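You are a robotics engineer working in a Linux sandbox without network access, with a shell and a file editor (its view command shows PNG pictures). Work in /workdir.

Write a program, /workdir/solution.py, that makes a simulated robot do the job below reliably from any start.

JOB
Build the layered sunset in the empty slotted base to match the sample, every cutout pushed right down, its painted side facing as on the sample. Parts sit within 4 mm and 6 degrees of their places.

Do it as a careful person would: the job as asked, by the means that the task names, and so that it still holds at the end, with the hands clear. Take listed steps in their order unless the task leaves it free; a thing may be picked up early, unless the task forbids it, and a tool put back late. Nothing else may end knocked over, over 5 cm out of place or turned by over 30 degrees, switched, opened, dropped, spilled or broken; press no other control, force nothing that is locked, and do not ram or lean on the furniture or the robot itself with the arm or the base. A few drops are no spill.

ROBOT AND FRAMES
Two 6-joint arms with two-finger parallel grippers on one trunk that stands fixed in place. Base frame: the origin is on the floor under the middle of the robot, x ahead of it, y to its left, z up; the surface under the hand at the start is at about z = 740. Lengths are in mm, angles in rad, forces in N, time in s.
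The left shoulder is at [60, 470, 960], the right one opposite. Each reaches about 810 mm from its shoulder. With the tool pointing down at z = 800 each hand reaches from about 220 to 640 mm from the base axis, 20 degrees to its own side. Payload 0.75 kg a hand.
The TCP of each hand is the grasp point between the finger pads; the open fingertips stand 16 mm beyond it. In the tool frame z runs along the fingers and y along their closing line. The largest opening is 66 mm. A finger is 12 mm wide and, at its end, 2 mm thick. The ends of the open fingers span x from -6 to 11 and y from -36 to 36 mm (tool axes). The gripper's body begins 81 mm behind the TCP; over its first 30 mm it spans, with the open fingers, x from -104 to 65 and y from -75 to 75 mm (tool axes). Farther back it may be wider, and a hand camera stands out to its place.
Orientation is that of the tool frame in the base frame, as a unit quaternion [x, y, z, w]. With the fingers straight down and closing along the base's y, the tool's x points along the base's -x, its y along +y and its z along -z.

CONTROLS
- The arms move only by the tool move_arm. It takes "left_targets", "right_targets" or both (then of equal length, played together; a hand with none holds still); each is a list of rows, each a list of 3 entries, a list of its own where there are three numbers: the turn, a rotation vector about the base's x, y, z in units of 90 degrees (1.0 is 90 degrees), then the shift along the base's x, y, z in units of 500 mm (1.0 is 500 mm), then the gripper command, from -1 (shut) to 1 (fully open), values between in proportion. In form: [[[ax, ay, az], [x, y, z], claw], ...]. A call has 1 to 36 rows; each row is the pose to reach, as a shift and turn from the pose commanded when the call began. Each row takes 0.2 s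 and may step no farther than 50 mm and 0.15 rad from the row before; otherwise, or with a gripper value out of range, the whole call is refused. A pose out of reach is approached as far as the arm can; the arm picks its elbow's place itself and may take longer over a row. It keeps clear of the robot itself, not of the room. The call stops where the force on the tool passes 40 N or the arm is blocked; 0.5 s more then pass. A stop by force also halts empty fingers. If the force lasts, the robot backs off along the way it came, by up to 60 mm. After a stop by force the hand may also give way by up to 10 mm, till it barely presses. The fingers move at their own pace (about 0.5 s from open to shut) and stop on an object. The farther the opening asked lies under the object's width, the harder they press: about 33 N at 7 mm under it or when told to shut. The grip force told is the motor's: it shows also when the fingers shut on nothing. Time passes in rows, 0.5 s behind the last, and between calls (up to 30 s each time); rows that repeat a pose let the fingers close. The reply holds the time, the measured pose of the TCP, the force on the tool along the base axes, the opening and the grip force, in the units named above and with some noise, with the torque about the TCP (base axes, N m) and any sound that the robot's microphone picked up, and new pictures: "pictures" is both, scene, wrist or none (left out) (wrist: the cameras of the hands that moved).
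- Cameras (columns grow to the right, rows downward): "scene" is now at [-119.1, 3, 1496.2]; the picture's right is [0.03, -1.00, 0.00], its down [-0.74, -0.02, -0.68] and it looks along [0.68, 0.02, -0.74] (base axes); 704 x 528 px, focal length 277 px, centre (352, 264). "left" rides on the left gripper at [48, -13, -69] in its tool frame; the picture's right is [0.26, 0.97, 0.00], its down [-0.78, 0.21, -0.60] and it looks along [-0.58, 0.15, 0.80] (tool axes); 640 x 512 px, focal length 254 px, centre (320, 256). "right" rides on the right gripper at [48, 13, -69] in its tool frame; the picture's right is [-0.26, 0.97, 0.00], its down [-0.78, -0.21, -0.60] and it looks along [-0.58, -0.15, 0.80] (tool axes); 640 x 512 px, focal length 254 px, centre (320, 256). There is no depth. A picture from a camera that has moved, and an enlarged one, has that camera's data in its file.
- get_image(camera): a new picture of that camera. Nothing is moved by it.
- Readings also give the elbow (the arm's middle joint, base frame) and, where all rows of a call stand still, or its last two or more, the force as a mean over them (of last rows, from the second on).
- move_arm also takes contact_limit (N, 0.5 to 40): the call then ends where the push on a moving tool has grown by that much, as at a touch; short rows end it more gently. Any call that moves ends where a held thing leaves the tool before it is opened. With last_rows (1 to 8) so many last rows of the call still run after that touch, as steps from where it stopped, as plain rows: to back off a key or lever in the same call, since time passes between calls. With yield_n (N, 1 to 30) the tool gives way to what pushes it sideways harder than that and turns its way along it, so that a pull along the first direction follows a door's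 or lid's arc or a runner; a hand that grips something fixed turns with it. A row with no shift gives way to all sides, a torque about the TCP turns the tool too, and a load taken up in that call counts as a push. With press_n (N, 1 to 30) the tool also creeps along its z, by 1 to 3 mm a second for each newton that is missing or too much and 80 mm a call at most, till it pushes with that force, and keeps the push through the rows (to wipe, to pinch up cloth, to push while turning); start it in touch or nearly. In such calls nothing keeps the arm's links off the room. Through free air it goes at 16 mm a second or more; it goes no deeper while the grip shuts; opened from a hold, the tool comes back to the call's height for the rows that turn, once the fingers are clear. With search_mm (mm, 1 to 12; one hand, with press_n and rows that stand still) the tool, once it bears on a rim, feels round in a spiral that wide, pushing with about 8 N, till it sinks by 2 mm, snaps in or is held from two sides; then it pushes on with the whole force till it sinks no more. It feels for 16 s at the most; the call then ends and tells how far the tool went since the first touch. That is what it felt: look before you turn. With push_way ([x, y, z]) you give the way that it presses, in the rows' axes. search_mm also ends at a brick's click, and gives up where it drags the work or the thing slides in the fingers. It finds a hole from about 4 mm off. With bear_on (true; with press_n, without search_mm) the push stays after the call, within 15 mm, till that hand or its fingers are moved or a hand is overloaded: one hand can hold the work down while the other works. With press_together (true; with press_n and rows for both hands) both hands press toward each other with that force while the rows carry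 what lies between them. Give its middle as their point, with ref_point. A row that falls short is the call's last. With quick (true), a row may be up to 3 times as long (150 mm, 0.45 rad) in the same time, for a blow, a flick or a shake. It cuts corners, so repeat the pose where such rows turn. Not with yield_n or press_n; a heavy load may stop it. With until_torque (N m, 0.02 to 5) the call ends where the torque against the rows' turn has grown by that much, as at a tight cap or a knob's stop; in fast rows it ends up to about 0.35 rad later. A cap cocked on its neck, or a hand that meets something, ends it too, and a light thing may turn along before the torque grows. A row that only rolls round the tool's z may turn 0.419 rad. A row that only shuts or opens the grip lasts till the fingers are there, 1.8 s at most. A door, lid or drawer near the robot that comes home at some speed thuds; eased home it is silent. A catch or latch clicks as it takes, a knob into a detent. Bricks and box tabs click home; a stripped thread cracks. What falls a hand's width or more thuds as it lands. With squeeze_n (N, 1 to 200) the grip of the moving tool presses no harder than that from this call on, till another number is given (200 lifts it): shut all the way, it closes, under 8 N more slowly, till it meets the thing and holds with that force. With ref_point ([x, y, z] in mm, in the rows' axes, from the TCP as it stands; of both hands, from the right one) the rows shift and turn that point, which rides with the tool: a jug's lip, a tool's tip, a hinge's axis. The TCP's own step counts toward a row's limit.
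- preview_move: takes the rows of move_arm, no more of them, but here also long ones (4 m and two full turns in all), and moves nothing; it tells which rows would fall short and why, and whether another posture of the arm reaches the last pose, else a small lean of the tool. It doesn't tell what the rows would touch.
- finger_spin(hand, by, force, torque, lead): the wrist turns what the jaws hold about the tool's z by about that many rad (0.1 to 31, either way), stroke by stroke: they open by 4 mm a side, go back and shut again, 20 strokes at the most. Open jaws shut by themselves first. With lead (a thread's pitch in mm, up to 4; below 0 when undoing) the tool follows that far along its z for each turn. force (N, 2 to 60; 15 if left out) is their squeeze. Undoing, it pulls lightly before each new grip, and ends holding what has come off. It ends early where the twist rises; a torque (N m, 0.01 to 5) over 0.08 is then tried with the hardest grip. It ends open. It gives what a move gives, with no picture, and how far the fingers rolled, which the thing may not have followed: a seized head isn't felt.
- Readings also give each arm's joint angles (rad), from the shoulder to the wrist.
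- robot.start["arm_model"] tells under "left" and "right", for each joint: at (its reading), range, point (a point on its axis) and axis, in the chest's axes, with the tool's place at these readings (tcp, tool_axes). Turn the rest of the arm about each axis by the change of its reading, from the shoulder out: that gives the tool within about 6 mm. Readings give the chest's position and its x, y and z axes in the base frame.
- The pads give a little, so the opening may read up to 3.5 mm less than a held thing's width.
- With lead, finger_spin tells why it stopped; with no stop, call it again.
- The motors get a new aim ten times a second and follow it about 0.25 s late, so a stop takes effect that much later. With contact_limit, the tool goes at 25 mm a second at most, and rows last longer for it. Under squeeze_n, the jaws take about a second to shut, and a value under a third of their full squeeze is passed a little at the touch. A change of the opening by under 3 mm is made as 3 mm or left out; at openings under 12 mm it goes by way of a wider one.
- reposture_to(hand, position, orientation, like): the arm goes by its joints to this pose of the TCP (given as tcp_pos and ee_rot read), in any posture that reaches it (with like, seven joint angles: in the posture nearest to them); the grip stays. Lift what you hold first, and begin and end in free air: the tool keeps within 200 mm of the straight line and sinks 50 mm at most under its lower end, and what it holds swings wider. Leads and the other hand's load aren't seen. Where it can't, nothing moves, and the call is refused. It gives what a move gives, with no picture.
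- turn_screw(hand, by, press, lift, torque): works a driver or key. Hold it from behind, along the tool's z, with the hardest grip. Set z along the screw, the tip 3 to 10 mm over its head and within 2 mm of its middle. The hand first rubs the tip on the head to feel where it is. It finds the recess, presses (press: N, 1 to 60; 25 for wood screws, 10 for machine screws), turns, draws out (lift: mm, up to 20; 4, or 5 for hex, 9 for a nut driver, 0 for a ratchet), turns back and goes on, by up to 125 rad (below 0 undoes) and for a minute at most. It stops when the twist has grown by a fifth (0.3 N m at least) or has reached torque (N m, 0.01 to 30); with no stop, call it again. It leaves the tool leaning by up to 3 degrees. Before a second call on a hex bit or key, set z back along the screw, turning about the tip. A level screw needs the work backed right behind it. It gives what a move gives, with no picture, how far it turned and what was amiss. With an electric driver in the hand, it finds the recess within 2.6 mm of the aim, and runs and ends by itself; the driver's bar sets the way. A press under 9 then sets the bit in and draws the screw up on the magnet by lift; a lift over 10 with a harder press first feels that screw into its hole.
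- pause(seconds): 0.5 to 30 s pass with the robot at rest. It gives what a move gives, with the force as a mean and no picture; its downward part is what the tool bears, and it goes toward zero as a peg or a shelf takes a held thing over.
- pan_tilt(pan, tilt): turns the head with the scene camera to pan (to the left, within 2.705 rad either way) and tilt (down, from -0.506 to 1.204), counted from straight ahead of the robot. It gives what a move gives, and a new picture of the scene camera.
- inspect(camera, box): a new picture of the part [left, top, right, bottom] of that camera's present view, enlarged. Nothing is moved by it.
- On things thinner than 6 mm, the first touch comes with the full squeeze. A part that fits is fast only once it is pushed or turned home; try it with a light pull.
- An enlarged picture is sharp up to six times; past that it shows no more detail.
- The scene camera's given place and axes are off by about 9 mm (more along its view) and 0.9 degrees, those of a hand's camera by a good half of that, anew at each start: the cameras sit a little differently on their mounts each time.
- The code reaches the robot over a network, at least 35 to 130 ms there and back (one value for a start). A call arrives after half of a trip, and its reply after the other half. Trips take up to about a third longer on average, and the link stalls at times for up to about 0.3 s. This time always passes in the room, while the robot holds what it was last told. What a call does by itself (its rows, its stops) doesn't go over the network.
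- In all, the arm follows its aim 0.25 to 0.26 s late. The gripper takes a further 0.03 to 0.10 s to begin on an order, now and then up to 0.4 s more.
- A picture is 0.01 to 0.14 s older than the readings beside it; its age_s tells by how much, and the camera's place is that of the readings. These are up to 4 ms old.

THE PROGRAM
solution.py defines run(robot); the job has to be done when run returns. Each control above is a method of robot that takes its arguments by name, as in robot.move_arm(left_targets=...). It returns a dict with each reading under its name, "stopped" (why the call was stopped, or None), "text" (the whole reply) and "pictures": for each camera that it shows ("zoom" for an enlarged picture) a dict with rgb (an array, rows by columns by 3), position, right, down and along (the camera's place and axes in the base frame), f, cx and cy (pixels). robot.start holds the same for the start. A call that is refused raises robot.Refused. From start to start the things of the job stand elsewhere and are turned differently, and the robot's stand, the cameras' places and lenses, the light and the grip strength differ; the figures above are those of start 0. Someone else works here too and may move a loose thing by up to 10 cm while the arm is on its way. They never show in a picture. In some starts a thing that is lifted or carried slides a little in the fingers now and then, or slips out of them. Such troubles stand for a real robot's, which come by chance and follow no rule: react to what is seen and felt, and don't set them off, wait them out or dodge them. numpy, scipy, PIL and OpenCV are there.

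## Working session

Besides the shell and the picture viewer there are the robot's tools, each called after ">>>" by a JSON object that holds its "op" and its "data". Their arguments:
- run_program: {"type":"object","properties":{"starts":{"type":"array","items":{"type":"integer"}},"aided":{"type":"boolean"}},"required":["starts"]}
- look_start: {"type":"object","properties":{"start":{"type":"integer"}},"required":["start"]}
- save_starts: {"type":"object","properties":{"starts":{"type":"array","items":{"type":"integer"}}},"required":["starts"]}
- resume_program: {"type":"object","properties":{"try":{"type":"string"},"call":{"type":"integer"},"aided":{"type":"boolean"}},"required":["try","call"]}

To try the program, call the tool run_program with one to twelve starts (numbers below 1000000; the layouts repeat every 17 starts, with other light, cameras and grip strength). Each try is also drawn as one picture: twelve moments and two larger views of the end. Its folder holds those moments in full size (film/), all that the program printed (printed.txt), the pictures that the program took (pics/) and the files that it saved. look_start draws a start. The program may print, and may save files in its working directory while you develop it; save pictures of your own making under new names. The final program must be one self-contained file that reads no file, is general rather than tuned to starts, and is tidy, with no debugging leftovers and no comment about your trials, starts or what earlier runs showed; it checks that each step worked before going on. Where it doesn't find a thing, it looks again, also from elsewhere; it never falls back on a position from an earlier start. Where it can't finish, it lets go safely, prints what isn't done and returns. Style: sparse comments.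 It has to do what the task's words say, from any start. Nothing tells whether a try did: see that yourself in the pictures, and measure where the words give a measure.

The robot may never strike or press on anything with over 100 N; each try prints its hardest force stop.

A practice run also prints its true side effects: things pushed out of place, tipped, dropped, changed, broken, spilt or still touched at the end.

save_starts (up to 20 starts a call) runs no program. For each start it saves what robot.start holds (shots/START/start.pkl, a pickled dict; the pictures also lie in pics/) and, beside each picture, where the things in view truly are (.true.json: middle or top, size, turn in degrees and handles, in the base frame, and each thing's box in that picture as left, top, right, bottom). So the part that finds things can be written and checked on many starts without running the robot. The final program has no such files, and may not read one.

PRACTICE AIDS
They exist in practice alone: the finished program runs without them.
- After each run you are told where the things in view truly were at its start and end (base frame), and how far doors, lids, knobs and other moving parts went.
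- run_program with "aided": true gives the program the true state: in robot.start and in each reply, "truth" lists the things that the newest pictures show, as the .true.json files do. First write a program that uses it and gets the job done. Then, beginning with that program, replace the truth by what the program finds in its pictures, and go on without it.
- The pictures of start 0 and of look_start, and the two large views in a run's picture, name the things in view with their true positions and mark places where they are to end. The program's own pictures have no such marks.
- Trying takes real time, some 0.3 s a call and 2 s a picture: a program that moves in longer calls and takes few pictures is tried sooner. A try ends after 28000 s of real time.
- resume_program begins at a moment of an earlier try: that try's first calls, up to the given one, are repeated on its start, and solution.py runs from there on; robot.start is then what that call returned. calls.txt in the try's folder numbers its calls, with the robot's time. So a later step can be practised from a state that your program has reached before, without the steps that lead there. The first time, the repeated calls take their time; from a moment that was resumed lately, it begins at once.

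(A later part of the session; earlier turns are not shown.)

```bash
cd /workdir/dev; cat src/a_geom.py src/b_things.py src/c_vision.py
```

```text
"""Builds the layered sunset: finds the base and the drying blocks by their shapes, draws the base
within reach of both arms, and sets each cutout into its slot under the eye of the hand camera.

Every thing has its x along its length, y from its painted front to its back, and z up. The origin
is the middle of a board's top, or of the shoulder on which a cutout stands. Lengths are in mm.
"""
import itertools

import cv2
import numpy as np
from scipy.spatial.transform import Rotation

DEG = np.pi / 180
X, Y, UP = np.eye(3)
SAME = np.eye(4)


def rot(v):
    return Rotation.from_rotvec(v).as_matrix()


def turn_of(R):
    return Rotation.from_matrix(R).as_rotvec()


def pose(R=None, t=(0, 0, 0)):
    T = np.eye(4)
    if R is not None:
        T[:3, :3] = R
    T[:3, 3] = t
    return T


def shift(x, y, z):
    return pose(t=(x, y, z))


def about(axis, angle):
    i, j = (axis + 1) % 3, (axis + 2) % 3
    T = np.tile(SAME, np.shape(angle) + (1, 1))
    T[..., i, i] = T[..., j, j] = np.cos(angle)
    T[..., j, i], T[..., i, j] = np.sin(angle), -np.sin(angle)
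    return T


def flat(spot, z=0.0):
    """Pose(s) on a level, from x, y and yaw."""
    spot = np.asarray(spot, float)
    T = about(2, spot[..., 2])
    T[..., :2, 3], T[..., 2, 3] = spot[..., :2], z
    return T


def yaw_of(T):
    return np.arctan2(T[1, 0], T[0, 0])


def wrap(a):
    return (a + np.pi) % (2 * np.pi) - np.pi


def inv(T):
    return pose(T[:3, :3].T, -T[:3, :3].T @ T[:3, 3])


def place(T, points):
    return np.asarray(points, float) @ np.swapaxes(T[..., :3, :3], -1, -2) + (
        T[..., None, :3, 3] if T.ndim > 2 else T[:3, 3])


def twist(v):
    """Pose(s) from a shift and a rotation vector."""
    v = np.asarray(v, float)
    T = np.zeros(v.shape[:-1] + (4, 4))
    T[..., :3, :3], T[..., :3, 3], T[..., 3, 3] = rot(v[..., 3:]), v[..., :3], 1
    return T


def untwist(T):
    return np.r_[T[:3, 3], turn_of(T[:3, :3])]


def norm(v):
    return np.linalg.norm(v, axis=-1)


def span(half, step):
    n = int(half / step)
    return np.arange(-n, n + 1) * step


def grid(*axes):
    return np.stack(np.meshgrid(*axes, indexing="ij"), -1).reshape(-1, len(axes)).astype(float)
# ---------------------------------------------------------------- the things

TABLE_Z = 740.0
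THICK, TAB_DEPTH, TAPER = 6.0, 14.0, 2.5


class Shape:
    """A solid in a box, with points along its edges and points of known colour."""

    def __init__(self, low, high):
        self.low, self.high = np.array(low, float), np.array(high, float)
        self.edges = np.zeros((0, 15))
        self.colours = []

    def edge(self, a, b, face1, face2, dark=(0, 0, 0)):
        a, b = np.array(a, float), np.array(b, float)
        n = max(1, round(norm(b - a) / 0.8))
        points = a + (b - a) * ((np.arange(n) + 0.5) / n)[:, None]
        rest = np.tile(np.r_[(b - a) / n, face1, face2, dark], (n, 1))
        self.edges = np.r_[self.edges, np.c_[points, rest]]

    def solid(self, points, grow):
        return np.ones(points.shape[:-1], bool)

    def gap(self, points):
        beyond = np.maximum(self.low - points, points - self.high)
        return norm(beyond.clip(0)) + beyond.max(-1).clip(None, 0)

    def skin(self, step):
        """Points on the box's sides and on its face towards z."""
        points = grid(*(np.linspace(a, b, 2 + int((b - a) / step)) for a, b in zip(self.low, self.high)))
        return points[(points == self.high).any(1) | (points == self.low)[:, :2].any(1)]

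    def hides(self, eye, points, grow):
        ray = points - eye
        ray = np.where(abs(ray) < 1e-9, 1e-9, ray)
        a, b = (self.low - grow - eye) / ray, (self.high + grow - eye) / ray
        near, far = np.minimum(a, b).max(1).clip(0), np.maximum(a, b).min(1).clip(None, 1)
        hit = near < far
        t = near[hit, None] + (far - near)[hit, None] * np.linspace(0, 1, 32)
        hit[hit] = self.solid(eye + ray[hit, None] * t[..., None], grow).any(1)
        return hit


class Board(Shape):
    def __init__(self, length, width, height, colour, slots=()):
        x, y = length / 2, width / 2
        super().__init__((-x, -y, -height), (x, y, 0))
        self.top, self.slots = TABLE_Z + height, slots
        for a, b, side in self.sides(0, 0, x, y):
            self.edge(a, b, UP, side)
        for x0, y0, half_x, half_y in slots:
            for a, b, side in self.sides(x0, y0, half_x, half_y):
                self.edge(a, b, UP, UP, -side)
        self.colours = [(*p, 0, colour) for p in grid(np.linspace(8 - x, x - 8, 9), np.linspace(8 - y, y - 8, 5))]

    @staticmethod
    def sides(x0, y0, x, y):
        c = [(x0 - x, y0 - y, 0), (x0 + x, y0 - y, 0), (x0 + x, y0 + y, 0), (x0 - x, y0 + y, 0)]
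        return zip(c, c[1:] + c[:1], (-Y, X, Y, -X))


class Cutout(Shape):
    """body: the outline above the shoulder, from right to left; tabs: (middle, length) of each."""
    CELL = 0.2

    def __init__(self, body, tabs, colours, grips, lines=()):
        self.tabs, self.grips = tabs, grips
        self.feet = np.array([(x, 0, -TAB_DEPTH) for x, _ in tabs])
        ring = [(x, z, THICK / 2) for x, z in body]
        for x, length in tabs:
            for s in (-1, 1):
                ring += [(x + s * length / 2, 0, THICK / 2), (x + s * length / 2, TAPER - TAB_DEPTH, THICK / 2),
                         (x + s * (length / 2 - 1.5), -TAB_DEPTH, 1.8)][::-s]
        ring = np.array(ring)
        self.outline = ring[:, :2]
        (x0, z0), (x1, z1) = self.outline.min(0), self.outline.max(0)
        super().__init__((x0, -THICK / 2, z0), (x1, THICK / 2, z1))
        way = np.roll(self.outline, -1, 0) - self.outline
        out = np.c_[way[:, 1], 0 * way[:, 0], -way[:, 0]] / norm(way)[:, None]
        for (xa, za, ya), (xb, zb, yb), side, before in zip(ring, np.roll(ring, -1, 0), out, np.roll(out, 1, 0)):
            for s in (-1, 1):
                self.edge((xa, s * ya, za), (xb, s * yb, zb), s * Y, side)
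            if side @ before < np.cos(25 * DEG):
                self.edge((xa, -ya, za), (xa, ya, za), side, before)
        for line in lines:
            for (xa, za), (xb, zb) in zip(line, line[1:]):
                self.edge((xa, -THICK / 2, za), (xb, -THICK / 2, zb), -Y, -Y)
        self.colours = [(x, -THICK / 2, z, colour) for colour, points in colours.items() for x, z in points]
        self.corner = np.array([x0, z0]) - 5
        mask = np.zeros((int((z1 - z0 + 10) / self.CELL), int((x1 - x0 + 10) / self.CELL)), np.uint8)
        cv2.fillPoly(mask, [np.round((self.outline - self.corner) / self.CELL * 16).astype(np.int32)], 1, shift=4)
        self.outside = self.CELL * (cv2.distanceTransform(1 - mask, cv2.DIST_L2, 5)
                                    - cv2.distanceTransform(mask, cv2.DIST_L2, 5))

    def distance(self, x, z):
        rows, cols = self.outside.shape
        return self.outside[np.round((z - self.corner[1]) / self.CELL).astype(int).clip(0, rows - 1),
                            np.round((x - self.corner[0]) / self.CELL).astype(int).clip(0, cols - 1)]

    def solid(self, points, grow):
        return self.distance(points[..., 0], points[..., 2]) < 2 * grow

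    def gap(self, points):
        within = points.clip(self.low - 4, self.high + 4)
        inplane = self.distance(within[..., 0], within[..., 2])
        inplane = np.hypot(inplane.clip(0), norm((points - within)[..., ::2]))
        return np.hypot(inplane, (abs(points[..., 1]) - THICK / 2).clip(0))

    def skin(self, step):
        points = self.edges[:, :3]
        return points[::int(step / 0.8)]


def arc(x, z, a, b, start, end, n):
    return [(x + a * np.cos(t), z + b * np.sin(t)) for t in np.linspace(start, end, n + 1) * DEG]


def mirrored(half):
    return half + [(-x, z) for x, z in half[::-1] if abs(x) > 1e-6]


def on_stem(head):
    stem = [(12, 0), (12, 6), (4, 6)]
    return stem + head + [(-x, z) for x, z in stem[::-1]]


CUTOUTS = {
    "wave": Cutout(
        mirrored([(68, 0)] + arc(51, 11, 17, 10, 0, 165, 11) + [(34, 11)] + arc(17, 11, 17, 10, 15, 165, 10) + [(0, 11)]),
        [(-38, 20), (38, 20)], {"blue": [(x, 8) for x in (-55, -35, -15, 15, 35, 55)]}, [(-17, 8), (17, 8), (-48, 8), (48, 8)]),
    "hill": Cutout(
        arc(0, 0, 54, 40, 0, 180, 22), [(-26, 20), (26, 20)],
        {"green": [(-35, 10), (-15, 20), (0, 8), (15, 20), (35, 10)]}, [(0, 24), (-20, 20), (20, 20)]),
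    "short pine": Cutout(
        mirrored([(10.5, 0), (10.5, 5), (4, 5), (4, 7.8), (17, 7.8), (7.4, 19.8), (13.3, 19.8), (5.7, 31.7), (9.35, 31.7),
                  (0, 52)]),
        [(0, 10)], {"green": [(0, 14), (0, 26)]}, [(0, 22), (0, 32)]),
    "tall pine": Cutout(
        mirrored([(13.5, 0), (13.5, 5), (4, 5), (4, 11.4), (22, 11.4), (9.6, 28.9), (17.2, 28.9), (7.4, 46.4),
                  (12.1, 46.4), (0, 76)]),
        [(0, 14)], {"green": [(0, 18), (0, 34), (0, 50)]}, [(0, 36), (0, 50)]),
    "sailboat": Cutout(
        [(16, 0), (16, 16), (17, 16), (25, 27), (1.8, 27), (1.8, 30), (23, 30), (1.8, 69), (1.8, 70), (-1.8, 70),
         (-1.8, 62), (-20, 30), (-1.8, 30), (-1.8, 27), (-25, 27), (-17, 16), (-16, 16), (-16, 0)],
        [(0, 18)], {"blue": [(-8, 8), (8, 8)]}, [(0, 36), (1, 47)]),
    "lighthouse": Cutout(
        mirrored(arc(0, 0, 22, 13, 0, 57.4, 5) + [(8, 62), (6, 62), (6, 70), (11, 70), (0, 81)]), [(0, 22)],
        {"red": [(0, 16), (0, 40)]}, [(0, 52)]),
    "mountain": Cutout(
        [(118, 0), (118, 22), (115, 22), (72, 64), (46, 38), (30, 52), (6, 30), (-22, 56), (-41, 38.5), (-70, 70),
         (-115, 22), (-118, 22), (-118, 0)], [(-50, 24), (50, 24)],
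        {"purple": [(x, z) for x in (-100, -70, -45, -20, 30, 50, 72, 100) for z in (10, 26)]}, [(-22, 36), (30, 34), (-66, 44), (68, 40)]),
    "sun": Cutout(
        on_stem([(4, 49.5)] + arc(0, 76, 27, 27, -75, 255, 22) + [(-4, 49.5)]), [(0, 16)],
        {"yellow": [(0, 76), (-14, 76), (14, 76), (0, 62), (0, 90)]}, [(0, 80)]),
    "cloud": Cutout(
        on_stem(arc(0, 84, 26, 8, -81, 49, 9) + arc(8, 89, 9, 9, 25, 131, 5) + arc(-8, 91, 11, 11, 45, 165, 6)
                + arc(0, 84, 26, 8, 136.5, 261, 9)), [(0, 12)], {"red": [(0, 40)]}, [(0, 81)]),
    "sky": Cutout(
        arc(0, 0, 120, 150, 0, 180, 22), [(-80, 28), (80, 28)],
        {"purple": arc(0, 0, 113, 141, 10, 170, 6), "red": arc(0, 0, 97, 121, 10, 170, 6),
         "orange": arc(0, 0, 76, 97, 10, 170, 6), "yellow": arc(0, 0, 40, 55, 20, 160, 4)},
        [(0, 125), (-40, 115), (40, 115)], [arc(0, 0, a, b, 0, 180, 22) for a, b in ((106, 132), (88, 110), (62, 84))]),
}
# Where the cutouts stand in the sample, low ones first, and on each of the two drying blocks.
DESIGN = [("wave", 52, -56), ("hill", -66, -28), ("short pine", -46, -56), ("mountain", 0, 0), ("sailboat", 26, -28),
          ("tall pine", -98, -56), ("lighthouse", 92, -28), ("sun", 0, 28), ("cloud", -68, 28), ("cloud", 68, 28),
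          ("sky", 0, 56)]
RACKS = [[("sky", 0, 55), ("lighthouse", -95, 0), ("cloud", -10, 0), ("tall pine", 85, 0), ("hill", -55, -55),
          ("short pine", 80, -55)],
         [("mountain", 0, 55), ("sun", -90, 0), ("sailboat", 0, 0), ("cloud", 90, 0), ("wave", 0, -55)]]


def slots_for(layout, play_x, play_y):
    return [(x + middle, y, length / 2 + play_x, THICK / 2 + play_y)
            for kind, x, y in layout for middle, length in CUTOUTS[kind].tabs]


BASE = Board(260, 146, 24, "wood", slots_for(DESIGN, 0.5, 0.28))
BLOCKS = [Board(260, 150, 20, "grey", slots_for(rack, 1.0, 0.7)) for rack in RACKS]
PLINTH = Board(280, 160, 70, "black")
PLINTH.colours = [(x, -80, z, "black") for x in (-125, -105, 105, 125) for z in (-20, -50)]
PLATE = Shape((-300, -700, 700), (173, 700, 819))
TABLE = Shape((0, -900, 600), (1200, 900, TABLE_Z))
# ---------------------------------------------------------------- seeing

GAMMA = 1.8


def sample(image, uv):
    return cv2.remap(image, uv[..., 0].astype(np.float32), uv[..., 1].astype(np.float32), cv2.INTER_LINEAR,
                     borderMode=cv2.BORDER_REPLICATE)


def tone(light):
    """Edges are weighed in this scale, but placed in that of the light itself, which is what a lens blurs."""
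    value = light ** (1 / GAMMA)
    return (np.log(value + 0.3) + value) / 2


def uncovered(eye, points, items, own):
    """Which points no item hides; the first so many items are those that the points lie on."""
    keep = np.ones(len(points), bool)
    for k, (shape, T) in enumerate(items):
        back = inv(T)
        keep[keep] = ~shape.hides(place(back, eye), place(back, points[keep]), -0.15 if k < own else 1.0)
    return keep


class Fit:
    def __init__(self, T, share=0.0, count=0, info=None, score=0.0):
        self.T, self.share, self.count, self.info, self.score = T, share, count, info, score


class View:
    """A picture. Poses in its methods lead from a model, a list of (shape, pose), to the camera."""

    def __init__(self, picture):
        self.rgb = picture["rgb"].astype(np.float32)
        self.f = float(picture["f"])
        self.centre = np.array([picture["cx"], picture["cy"]], float) - 0.5
        axes = np.array([picture["right"], picture["down"], picture["along"]], float).T
        self.camera = pose(Rotation.from_matrix(axes).as_matrix(), picture["position"])
        self.size = np.array(self.rgb.shape[1::-1])
        self.free = np.ones(self.rgb.shape[:2], np.uint8)
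        self.light = cv2.GaussianBlur((self.rgb / (self.rgb.mean() + 5)) ** GAMMA, (0, 0), 0.7)
        self.maps = {}

    def pixel(self, points):
        return points[..., :2] / points[..., 2:].clip(5) * self.f + self.centre

    def open_at(self, uv, border=3):
        inside = ((uv > border) & (uv < self.size - 1 - border)).all(-1)
        u, v = np.moveaxis(np.where(inside[..., None], uv + 0.5, 0).astype(int), -1, 0)
        return inside & (self.free[v, u] > 0)

    def edges(self, model, T, others=(), step=4.0, border=3):
        """The model's edge points that this view should show, their normals in it, and their darker side."""
        eye = inv(T)[:3, 3]
        e = np.concatenate([(s.edges.reshape(-1, 5, 3) @ M[:3, :3].T) + np.outer([1, 0, 0, 0, 0], M[:3, 3])
                            for s, M in model])
        sight = eye - e[:, 0]
        e = e[((e[:, 2] * sight).sum(1) > 0) | ((e[:, 3] * sight).sum(1) > 0)]
        seen = place(T, e[:, 0])
        uv = self.pixel(seen)
        way = self.pixel(place(T, e[:, 0] + e[:, 1])) - uv
        length = norm(way) * (self.open_at(uv, border) if border > 0 else 1) * (seen[:, 2] > 15)
        keep = np.diff(np.floor(np.cumsum(length) / step), prepend=0) > 0
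        keep[keep] = uncovered(eye, e[keep, 0], list(model) + list(others), len(model))
        e, uv, way = e[keep], uv[keep], way[keep]
        normal = np.c_[-way[:, 1], way[:, 0]] / norm(way)[:, None]
        side = ((self.pixel(place(T, e[:, 0] + e[:, 4])) - uv) * normal).sum(1)
        return e[:, 0], normal, np.sign(side.round(6))

    def find_edges(self, uv, normal, dark, reach):
        """Offset of the best edge near each point along its normal, and whether there is one."""
        s = np.arange(-reach - 1.5, reach + 1.6, 0.5)
        line = uv[:, None] + normal[:, None] * s[:, None]
        beside = np.c_[normal[:, 1], -normal[:, 0]][:, None]
        light = sum(sample(self.light, line + beside * k) for k in (-1.2, 0, 1.2)) / 3
        slope, contrast = (p[:, 2:] - p[:, :-2] for p in (light, tone(light)))
        size = norm(slope) * (slope.sum(2) * dark[:, None] <= 0) * self.open_at(line[:, 1:-1], 1)
        a, b, c, contrast = size[:, :-2], size[:, 1:-1], size[:, 2:], norm(contrast[:, 1:-1])
        peak = (b >= a) & (b > c) & (contrast > 0.02) & (a > 0) & (c > 0)
        at = s[2:-2] + 0.25 * (a - c) / np.minimum(a - 2 * b + c, -1e-9) * peak
        worth = peak * contrast / (contrast + 0.1) * np.exp(-0.7 * (at / reach) ** 2)
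        best = np.arange(len(uv)), worth.argmax(1)
        return at[best], worth[best] > 0, contrast[best] / (contrast[best] + 0.06)

    def refine(self, model, T, prior, info, others=(), reaches=(5, 3, 2, 1.5), step=4.0):
        """Lays the model's edges on the picture's. info is the certainty of the prior, in the model's axes."""
        fit = Fit(T)
        for reach in reaches:
            points, normal, dark = self.edges(model, T, others, step)
            if len(points) < 8:
                return Fit(T)
            uv = self.pixel(place(T, points))
            offset, found, strength = self.find_edges(uv, normal, dark, reach)
            goal = uv + normal * offset[:, None]
            for scale in (0.6, 0.45, 0.33, 0.33):
                seen = place(T, points)
                miss = ((goal - self.pixel(seen)) * normal).sum(1)
                pull = np.c_[normal, -(normal * seen[:, :2]).sum(1) / seen[:, 2]] * self.f / seen[:, 2:] @ T[:3, :3]
                J = np.c_[pull, np.cross(points, pull)]
                weight = found * strength / (1 + (miss / (scale * reach)) ** 2) ** 2 / max(1.0, reach / 1.5) ** 2
                own = J.T @ (J * weight[:, None])
                T = T @ twist(np.linalg.solve(own + info, J.T @ (weight * miss) + info @ untwist(inv(T) @ prior)))
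            close = found & (abs(miss) < 0.8)
            fit = Fit(T, close.mean(), close.sum(), own, (found * strength * np.exp(-(miss / 0.7) ** 2)).mean())
        return fit

    def edge_maps(self, blur):
        """For eight directions, how near each pixel is to an edge with that normal."""
        if blur not in self.maps:
            smooth = cv2.GaussianBlur(tone(self.light), (0, 0), 0.8)
            gx, gy = (cv2.Sobel(smooth, -1, dx, 1 - dx, scale=0.125) for dx in (1, 0))
            xx, xy, yy = (gx * gx).sum(2), (gx * gy).sum(2), (gy * gy).sum(2)
            size, angle = np.sqrt(xx + yy), np.arctan2(2 * xy, xx - yy)
            size = (size - 0.012).clip(0)
            size *= self.free / (size + 0.04)
            disc = cv2.getStructuringElement(cv2.MORPH_ELLIPSE, (2 * blur - 1,) * 2)
            maps = np.array([cv2.GaussianBlur(cv2.dilate(size * np.cos(angle - k * np.pi / 4).clip(0) ** 2, disc),
                                              (0, 0), 0.7 * blur) for k in range(8)], np.float32)
            maps = (maps - 0.5 * maps.mean(0)) * self.free + 0.12 * (1 - self.free)
            self.maps[blur] = np.pad(maps.astype(np.float32), ((0, 0), (1, 1), (1, 1)), constant_values=0.12)
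        return self.maps[blur]

    def rate(self, maps, layer, points, poses):
        """Mean of the padded maps over the points, for each pose."""
        rows, cols = maps.shape[1:]
        K = np.array([[self.f, 0, self.centre[0] + 1.5], [0, self.f, self.centre[1] + 1.5], [0, 0, 1]])
        P, points = (K @ poses[:, :3]).astype(np.float32), np.c_[points, np.ones(len(points))].T.astype(np.float32)
        scores = []
        for k in range(0, len(P), 1000):
            u, v, w = np.moveaxis(P[k:k + 1000] @ points, 1, 0)
            w = w.clip(5)
            cell = (v / w).clip(0, rows - 1).astype(np.int32) * cols + (u / w).clip(0, cols - 1).astype(np.int32)
            scores.append(maps.ravel()[cell + layer * rows * cols].mean(1))
        return np.concatenate(scores)

    def scores(self, model, prior, moves, others=(), blur=3):
        """How well the model's edges match after each of the moves (rows for twist), and where that puts them."""
        points, normal, _ = self.edges(model, prior, others, 3.0)
        if len(points) < 8:
            return np.zeros(len(moves)), np.zeros((len(moves), 1, 2))
        some = slice(None, None, 1 + len(points) // 260)
        layer = np.round(np.arctan2(normal[:, 1], normal[:, 0]) * 8 / np.pi).astype(int) % 8
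        poses = prior @ twist(moves)
        return (self.rate(self.edge_maps(blur), layer[some], points[some], poses),
                self.pixel(place(poses, points[::1 + len(points) // 8])))

    def search(self, model, prior, info, moves, others=(), blur=3, tries=4):
        """The best fit from among the prior and the prior after each of the moves."""
        scores, marks = self.scores(model, prior, moves, others, blur)
        starts = [prior]
        for _ in range(tries):
            best = scores.argmax()
            starts.append(prior @ twist(moves[best]))
            scores[norm(marks - marks[best]).max(1) < 2.5 * blur] = -1
        reaches = (2.2 * blur, 1.5 * blur, 3, 2, 1.5)
        best = max((self.refine(model, T, prior, info, others, reaches, 6.0) for T in starts), key=lambda f: f.score)
        return self.refine(model, best.T, prior, info, others, (2, 1.5))


def certainty(*sigmas):
    return np.diag(np.array(sigmas, float) ** -2)


def stand(layout):
    return [(CUTOUTS[kind], shift(x, y, 0)) for kind, x, y in layout]
```

```bash
cd /workdir/dev; cat src/d_fingers.py src/e_joints.py src/f_belief.py src/g_arm.py
```

```text
# ---------------------------------------------------------------- the fingers
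# The tip frame has the tool's axes and lies midway between the ends of the fingers.

TIP = shift(4.6, 0, 16)


def finger_corners(back, opening, side):
    """Corners of a finger's section so far behind its end: near and far from the camera, inner and outer."""
    near, far = 5 + 0.201 * back, -4.97 - 0.36 * back
    inner, outer = opening / 2 + 0.12 + 0.1 * back, opening / 2 + 2.02 + 0.438 * back
    return np.array([(x, side * y, -back) for x in (near, far) for y in (inner, outer)])


def finger_model(opening):
    shape = Shape((0, 0, 900), (1, 1, 901))
    for side in (-1, 1):
        end, start, middle, root = (finger_corners(back, opening, side) for back in (0, 1, 30, 50))
        shape.edge(start[1], middle[1], -UP, -UP, (-1, -0.2 * side, 0))
        shape.edge(start[2], root[2], -UP, -UP, (0.3, side, 0))
        shape.edge(end[0] - 1.5 * X, end[2] + 1.5 * X, -UP, -UP, (0, side, -0.3))
    return [(shape, SAME)]


def mask_fingers(view, tip, opening):
    """Marks what the fingers hide; tip leads from the tip frame to the camera."""
    for side in (-1, 1):
        blade = np.concatenate([finger_corners(back, opening, side) for back in range(0, 100, 3)])
        bulge = np.concatenate([finger_corners(back, opening, side) + (back - 45) * 0.27 * X
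                                for back in range(45, 100, 3)])
        for points in (blade, bulge):
            seen = place(tip, points)
            hull = cv2.convexHull(view.pixel(seen[seen[:, 2] > 5]).round().astype(np.int32))
            cv2.fillConvexPoly(view.free, hull, 0)
    view.free = cv2.erode(view.free, np.ones((3, 3), np.uint8), iterations=round(view.f / 127))


def locate_fingers(shots, nominal):
    """Where the tip frame lies before the camera, from (view, opening) pairs; and how well it fits."""
    info = certainty(5, 5, 7, 0.01, 0.01, 0.01)
    moves = np.c_[grid(span(13, 1), span(13, 1), span(24, 1.5)) @ nominal[:3, :3], np.zeros((27 * 27 * 33, 3))]
    models = [finger_model(opening) for _, opening in shots]
    scores = sum(view.scores(model, nominal, moves, blur=2)[0] for (view, _), model in zip(shots, models))
    best = Fit(nominal)
    for _ in range(4):
        move = moves[scores.argmax()]
        scores[norm(moves - move) < 4] = -9
        T = nominal @ twist(move)
        for reach in (4, 3, 2, 1.5, 1.5):
            fits = [view.refine(model, T, T, 3 * info, reaches=(reach,), step=3.0) for (view, _), model in zip(shots, models)]
            good = [f for f in fits if f.count]
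            pull = sum((f.info + 3 * info) @ untwist(inv(T) @ f.T) for f in good) + info @ untwist(inv(T) @ nominal)
            T = T @ twist(np.linalg.solve(sum(f.info for f in good) + info, pull))
        fit = Fit(T, np.mean([f.share for f in fits]), score=sum(f.score for f in fits))
        best = max(best, fit, key=lambda f: f.score)
    return best


def finger_skin(opening):
    points = np.concatenate([finger_corners(back, opening, side) for back in range(0, 97, 6) for side in (-1, 1)])
    points[:, 1] = points[:, 1].clip(-opening / 2 - 29, opening / 2 + 29)
    points[:, 0] = points[:, 0].clip(-35) + (points[:, 0] > 0) * (-points[:, 2] - 45).clip(0, 35) * 0.27
    return np.r_[points, (points[1::4] + points[3::4]) / 2]


def body_boxes(side):
    """The gripper behind the fingers; side is 1 for the left hand and -1 for the right."""
    camera = sorted((0, -28 * side))
    return [Shape((-42, -76, -128), (33, 76, -96)), Shape((-110, -25, -166), (-45, 25, -113)),
            Shape((35, camera[0], -121), (63, camera[1], -82)), Shape((-40, -35, -240), (30, 35, -130))]


def clearance(points, poses, items, enough=25.0):
    """For each item and each of the poses, the least distance from the points to it."""
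    least = np.full((len(items), len(poses)), enough)
    middle = (points.min(0) + points.max(0)) / 2
    radius, points = norm(points - middle).max(), points.astype(np.float32)
    for k, (shape, T) in enumerate(items):
        local = (inv(T) @ poses).astype(np.float32)
        near = shape.gap(place(local, [middle])[:, 0]) < radius + enough
        x, y, z = np.moveaxis(local[near, :3, :3] @ points.T + local[near, :3, 3:], 1, 0)
        low, high = shape.low - enough, shape.high + enough
        close = (z < high[2]) & (y > low[1]) & (y < high[1]) & (x > low[0]) & (x < high[0])
        if close.any():
            gaps = np.full(close.shape, enough)
            gaps[close] = shape.gap(np.c_[x[close], y[close], z[close]])
            least[k, near] = gaps.min(1).clip(None, enough)
    return least
# ---------------------------------------------------------------- an arm's joints
# Waist, shoulder, elbow, forearm roll, wrist, roll. Poses are counted from the shoulder.

UPPER_ARM, BEND, FOREARM, HAND = np.hypot(300, 60), np.arctan2(60, 300), 300.0, 200.0
AXES = (2, 1, 1, 2, 1, 2)
LINKS = np.array([(0, 0, 0), (60, 0, 300), (0, 0, FOREARM), (0, 0, 0), (0, 0, 0), (0, 0, HAND)], float)
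LOWEST, HIGHEST = np.array([-2.9, -1.7, 0.42, -2.9, 0.2, -2.9]), np.array([2.9, 1.15, 2.67, 2.9, 2.12, 2.9])


def frames(q):
    """The frame at the far end of each link; the last is the tool's."""
    chain = [np.eye(4)]
    for k in range(6):
        chain.append(chain[-1] @ about(AXES[k], q[..., k]) @ shift(*LINKS[k]))
    return chain[1:]


def jacobian(q, point):
    chain = frames(q)
    axes = np.array([T[:3, axis] for T, axis in zip(chain, AXES)])
    pivots = np.array([place(T, -link) for T, link in zip(chain, LINKS)])
    return np.c_[np.cross(axes, point - pivots), axes].T


def joints_for(T):
    """Joint angles for tool poses; out of reach, the elbow is straight and so out of its range."""
    x, y, z = np.moveaxis(T[..., :3, 3] - HAND * T[..., :3, 2], -1, 0)
    far = np.sqrt(x * x + y * y + z * z)
    fold = np.arccos(np.clip((far ** 2 - UPPER_ARM ** 2 - FOREARM ** 2) / (2 * UPPER_ARM * FOREARM), -1, 1))
    lift = np.arctan2(FOREARM * np.sin(fold), UPPER_ARM + FOREARM * np.cos(fold))
    waist, shoulder, elbow = np.arctan2(y, x), np.arctan2(np.hypot(x, y), z) - lift - BEND, fold + BEND
    W = about(1, -shoulder - elbow) @ about(2, -waist) @ T
    return np.stack([waist, shoulder, elbow, np.arctan2(W[..., 1, 2], W[..., 0, 2]), np.arccos(W[..., 2, 2].clip(-1, 1)),
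                     np.arctan2(W[..., 2, 1], -W[..., 2, 0])], -1)


def in_range(q, grace=0.0):
    return ((q > LOWEST - grace) & (q < HIGHEST + grace)).all(-1)
# ---------------------------------------------------------------- what is known


class Belief:
    """A Kalman filter over named groups of unknowns. A "where" is a function that makes a pose of them."""

    def __init__(self):
        self.mean, self.cov, self.index = np.zeros(0), np.zeros((0, 0)), {}

    def __getitem__(self, name):
        return self.mean[self.index[name]]

    def set(self, name, value, sigmas):
        if name not in self.index:
            self.index[name] = len(self.mean) + np.arange(len(sigmas))
            self.mean, self.cov = np.pad(self.mean, (0, len(sigmas))), np.pad(self.cov, (0, len(sigmas)))
        i = self.index[name]
        self.cov[i] = self.cov[:, i] = 0
        self.mean[i], self.cov[i, i] = value, np.square(sigmas)

    def state(self):
        return self.mean.copy(), self.cov.copy(), dict(self.index)

    def restore(self, state):
        self.mean, self.cov, self.index = state

    def loosen(self, name, sigmas, keep=1.0):
        i = self.index[name]
        self.mean[i] *= keep
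        self.cov[i] *= keep
        self.cov[:, i] *= keep
        self.cov[i, i] += np.square(sigmas)

    def surprise(self, slope, value, sigmas):
        miss = value - slope @ self.mean
        return miss @ np.linalg.solve(slope @ self.cov @ slope.T + np.diag(np.square(sigmas)), miss)

    def learn(self, slope, value, sigmas):
        """Takes in a measurement that is linear in the unknowns."""
        gain = self.cov @ slope.T @ np.linalg.inv(slope @ self.cov @ slope.T + np.diag(np.square(sigmas)))
        self.mean = self.mean + gain @ (value - slope @ self.mean)
        self.cov = self.cov - gain @ slope @ self.cov
        self.cov = (self.cov + self.cov.T) / 2

    def predict(self, where):
        """The pose, its slope by the unknowns, and its covariance."""
        T, nudged = where(), []
        for i, value in enumerate(self.mean.copy()):
            self.mean[i] += 1e-4
            nudged.append(where())
            self.mean[i] = value
        change = inv(T) @ np.array(nudged)
        slope = np.c_[change[:, :3, 3], turn_of(change[:, :3, :3])].T / 1e-4
        return T, slope, slope @ self.cov @ slope.T + np.diag([0.1] * 3 + [0.0005] * 3) ** 2

    def match(self, view, where, model, others=()):
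        """Seeks the model in the view, as far round its expected place as that is in doubt."""
        T, _, cov = self.predict(where)
        moves = np.random.default_rng(0).normal(size=(30000, 6)) @ np.linalg.cholesky(2 * cov).T
        points = view.edges(model, T, others, 12.0)[0]
        if len(points) < 4:
            return Fit(T)
        doubt = np.median(view.pixel(place(T @ twist(moves[:40]), points)).std(0).max(1))
        count, blur = int(np.clip(12 * doubt ** 3, 300, len(moves))), 2 + (doubt > 8) + (doubt > 14)
        return view.search(model, T, np.linalg.inv(2 * cov), moves[:count], others, blur, 1 + count // 5000)

    def absorb(self, where, fit):
        before = self.mean.copy()
        for _ in range(2):
            T, slope, cov = self.predict(where)
            gain = self.cov @ slope.T @ np.linalg.inv(cov)
            self.mean = before + gain @ (untwist(inv(T) @ fit.T) + slope @ (self.mean - before))
        after = np.linalg.inv(np.linalg.inv(cov) + fit.info * min(1, 100 / fit.count))
        self.cov = self.cov - gain @ (cov - after) @ gain.T
        self.cov = (self.cov + self.cov.T) / 2


class Trouble(Exception):
    """A step did not go as planned."""


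class Stand:
    """A board on the table, with what stands in it."""

    def __init__(self, name, board, belief, fixed=()):
        self.name, self.board, self.belief, self.fixed = name, board, belief, list(fixed)
        self.pieces = []

    def found(self):
        return self.name in self.belief.index

    def spot(self):
        return self.belief[self.name]

    def pose(self):
        return flat(self.spot(), self.board.top)

    def turn_round(self):
        self.belief.mean[self.belief.index[self.name][2]] = wrap(self.spot()[2] + np.pi)

    def model(self, without=()):
        return [(self.board, SAME)] + self.fixed + [(p.shape, p.at) for p in self.pieces if p not in without]

    def items(self, without=()):
        return moved(self.pose(), self.model(without)) if self.found() else []


class Piece:
    """A cutout; at is its pose on its stand, or in the tip frame of the hand that has it."""

    def __init__(self, kind, stand, at):
        self.kind, self.shape, self.stand = kind, CUTOUTS[kind], None
        self.home, self.slot, self.taken, self.seated = (stand, at), None, None, True
        self.tried, self.tries = [], 0  # the holds taken on it, and the deliveries begun with the last
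        self.put(stand, at)

    def put(self, stand, at):
        if self.stand:
            self.stand.pieces.remove(self)
        self.stand, self.at = stand, at
        if stand:
            stand.pieces.append(self)

    def pose(self):
        return self.stand.pose() @ self.at


class Slot:
    def __init__(self, kind, at):
        self.kind, self.shape, self.at = kind, CUTOUTS[kind], at


def moved(T, model):
    return [(shape, T @ M) for shape, M in model]
# ---------------------------------------------------------------- moving an arm

SLACK = np.array([4.5, 14, 5, 2.5, 4.5, 7]) / 1000  # how far each joint trails its command, by friction
SCATTER = np.array([2.5, 4, 5, 5, 6, 6]) / 1000  # how much its resting place varies
STIFFNESS = np.array([150, 265, 227, 30, 37, 20]) * 1000.0  # N mm per rad
SLOP = np.array([0.6, 0.6, 0.6, 0.003, 0.003, 0.003])


class Arm:
    """Poses given to it and told by it are those of the tip frame, with the arm's errors as far as they are known."""

    def __init__(self, robot, name, belief):
        start = robot.start
        self.robot, self.name, self.belief = robot, name, belief
        self.side = 1 if name == "left" else -1
        self.root = pose(np.transpose(start["chest axes"]), start["chest position"]) @ shift(
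            *start["arm_model"][name]["point"][1])
        belief.set((name, "root"), 0, [3] * 3 + [0.005] * 3)
        belief.set((name, "joints"), 0, [0.02, 0.015, 0.015, 0.05, 0.03, 0.03])
        belief.set((name, "tool"), 0, [1.5] * 3 + [0.005] * 3)
        belief.set((name, "slop"), 0, SLOP)
        self.mount = None
        self.read(start)
        self.command, self.lean, self.claw = self.tool, np.zeros(6), 1.0
        self.whole = View(start["pictures"][name])
        self.mount = inv(self.tool) @ self.whole.camera
        self.fingers = inv(self.mount) @ TIP  # from the tip frame to the camera
        self.boxes = body_boxes(self.side)
        self.body = np.concatenate([box.skin(step) for box, step in zip(self.boxes, (9, 9, 9, 20))])
        self.held, self.calibrated = None, False
        self.lead = Belief()  # by how much the joints' commands have to lead them
        self.lead.set("origin", 0, [5] * 3 + [0.015] * 3)
        self.lead.set("sag", 0, [0.02] * 6)
        self.lead.set("slack", SLACK, 0.3 * SLACK)
        self.lead.set("steady", 0, [0.005] * 6)
        self.lead.set("passing", 0, [0.004] * 6)

    def read(self, reply):
        self.reply, self.view = reply, None
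        self.tool = pose(Rotation.from_quat(reply[self.name + "_ee_rot"]).as_matrix(), reply[self.name + "_tcp_pos"])
        self.opening = reply[self.name + "_gripper_width"]
        if self.mount is not None and self.name in (reply.get("pictures") or ()):
            self.view = View(reply["pictures"][self.name])
            self.tool[:3, :3] = self.view.camera[:3, :3] @ self.mount[:3, :3].T  # told with more digits
            mask_fingers(self.view, self.fingers, self.opening)
        self.q = joints_for(inv(self.root) @ self.tool)

    def errors(self):
        root, joints, tool, slop = (self.belief[self.name, part] for part in ("root", "joints", "tool", "slop"))
        return self.root @ twist(root), joints, TIP @ twist(tool + slop)

    def tip(self, q=None):
        root, joints, tool = self.errors()
        return root @ frames((self.q if q is None else q) + joints)[-1] @ tool

    def joints(self, tips):
        root, joints, tool = self.errors()
        return joints_for(inv(root) @ tips @ inv(tool)) - joints

    def camera(self):
        return self.tip() @ inv(self.fingers)

    def stretch(self, tips):
        """Distance of the wrist from the shoulder."""
        return norm(tips[..., :3, 3] - (HAND + TIP[2, 3]) * tips[..., :3, 2] - self.root[:3, 3])

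    def sweep(self, a, b, step):
        """Joint angles from a to b, so that no part of the hand goes much farther than step at once."""
        A, B = frames(a)[-1], frames(b)[-1]
        way = max(norm(B[:3, 3] - A[:3, 3]), 330 * abs(b - a).max(), 330 * norm(turn_of(A[:3, :3].T @ B[:3, :3])))
        return np.linspace(a, b, 2 + int(way / step))[1:]

    def line(self, goal, step, start=None):
        start = self.tip() if start is None else start
        way = untwist(inv(start) @ goal)
        count = 1 + int(max(norm(way[:3]), 150 * norm(way[3:])) / step)
        return self.joints(start @ twist(way * np.linspace(0, 1, count + 1)[1:, None]))

    def lead_slope(self, q):
        T = frames(q)[-1]
        J = jacobian(q, T[:3, 3])
        origin = np.linalg.inv(J)
        origin[:, 3:] = origin[:, 3:] @ T[:3, :3]
        return np.c_[origin, np.diag(J[2] / 400), np.diag(self.lean), np.eye(6), np.eye(6)]

    def aims(self, path, forces):
        """The joint commands that lead through the path while the tip pushes with the forces."""
        q, aims, self.lean = self.q, [], np.zeros(6)
        for goal, force in zip(path, np.broadcast_to(forces, (len(path), 3))):
            going = abs(goal - q) > 0.0012
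            self.lean, q = np.where(going, np.sign(goal - q), self.lean), np.where(going, goal, q)
            bend = jacobian(q, (frames(q)[-1] @ TIP)[:3, 3])[:3].T @ force / STIFFNESS
            aims.append(q + (self.lead_slope(q) @ self.lead.mean).clip(-0.12, 0.12) + bend)
        return np.array(aims + aims[-1:])

    def age(self, start):
        """What was learnt of the small errors at the start posture holds less at this one."""
        keep = np.exp(-abs(self.q - start).max() / 0.25)
        fresh = np.sqrt(max(1 - keep ** 2, 0.1))
        self.belief.loosen((self.name, "slop"), SLOP * fresh, keep)
        self.lead.loosen("passing", [0.004 * fresh] * 6, keep)

    def set_opening(self, opening):
        if opening is not None:
            self.claw = float(np.clip(opening / 33 - 1, -1, 1))

    def follow(self, path, opening=None, look=False, force=None):
        """Goes through the joint angles; a force is given where the tip may touch something."""
        if not in_range(np.array(path), 0.06).all():
            raise Trouble(f"the {self.name} arm does not reach there")
        self.set_opening(opening)
        aims = self.aims(path, 0 if force is None else force)
        send({self: self.root @ frames(aims)[-1]}, look)
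        if force is None and abs(self.q - path[-1]).max() < 0.12:
            lesson = self.lead_slope(self.q), aims[-1] - self.q, SCATTER + SLACK * (self.lean == 0)
            if self.lead.surprise(*lesson) > 25:
                log("    SURPRISE", self.lead.surprise(*lesson))
                self.lead.loosen("origin", [6] * 3 + [0.02] * 3)
            self.lead.learn(*lesson)

    def go(self, goal, step=15, **options):
        self.follow(self.line(goal, step), **options)

    def stay(self, opening=None, look=False, rows=1):
        self.set_opening(opening)
        send({self: [self.command] * rows}, look)

    def back_off(self):
        """Lifts the hand a little, and towards the middle of the arm's reach."""
        tip = self.tip()
        inward = (self.root[:3, 3] - tip[:3, 3]) * [1, 1, 0] * (self.stretch(tip) - 450) / 4000
        send({self: [shift(*(inward + 30 * UP)) @ self.command]}, False)

    def items(self, tip=None):
        fingers = Shape((-35, -self.opening / 2 - 29, -96), (20, self.opening / 2 + 29, -40))
        return [(box, self.tip() if tip is None else tip) for box in self.boxes + [fingers]]

    def skin(self, opening):
        held = [place(self.held.at, self.held.shape.skin(8))] if self.held else []
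        return np.concatenate([self.body, finger_skin(opening)] + held)

    def room(self, q, skin, items):
        """Clearance of hand and forearm from each item at each row of joint angles; nil if those are out of range."""
        forearm = self.root @ frames(q)[2]
        least = clearance(np.outer(np.arange(0, -300, -25), UP), forearm, items, 55.0) - 30
        return np.minimum(least, clearance(skin, self.tip(q), items)) * in_range(q)


def send(orders, look):
    """Takes each of the arms through its list of tool poses, all at once."""
    arms = list(orders)
    poses = [[arm.command for arm in arms]]
    for aims in zip(*orders.values()):
        last = poses[-1]
        ways = np.array([untwist(inv(a) @ b) for a, b in zip(last, aims)])
        count = 1 + int(max(norm(ways[:, :3]).max() / 48, norm(ways[:, 3:]).max() / 0.145))
        poses += [last @ twist(ways * k / count) for k in range(1, count + 1)]
    for k in range(1, len(poses), 36):
        batch = np.swapaxes(poses[k:k + 36], 0, 1)
        targets = {arm.name + "_targets": [[(turn_of(T[:3, :3] @ arm.command[:3, :3].T) * 2 / np.pi).tolist(),
                                            ((T[:3, 3] - arm.command[:3, 3]) / 500).tolist(), arm.claw] for T in rows]
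                   for arm, rows in zip(arms, batch)}
        reply = arms[0].robot.move_arm(**targets, pictures="wrist" if look and k + 36 >= len(poses) else "none")
        for arm, rows in zip(arms, batch):
            start = arm.q
            arm.read(reply)
            arm.age(start)
            arm.command = rows[-1]
            if reply["stopped"]:
                arm.command, arm.lean = arm.tool, np.zeros(6)
                arm.lead.set("origin", 0, [5] * 3 + [0.015] * 3)
        if reply["stopped"]:
            raise Trouble(f"a move was stopped: {reply['stopped']}")
```

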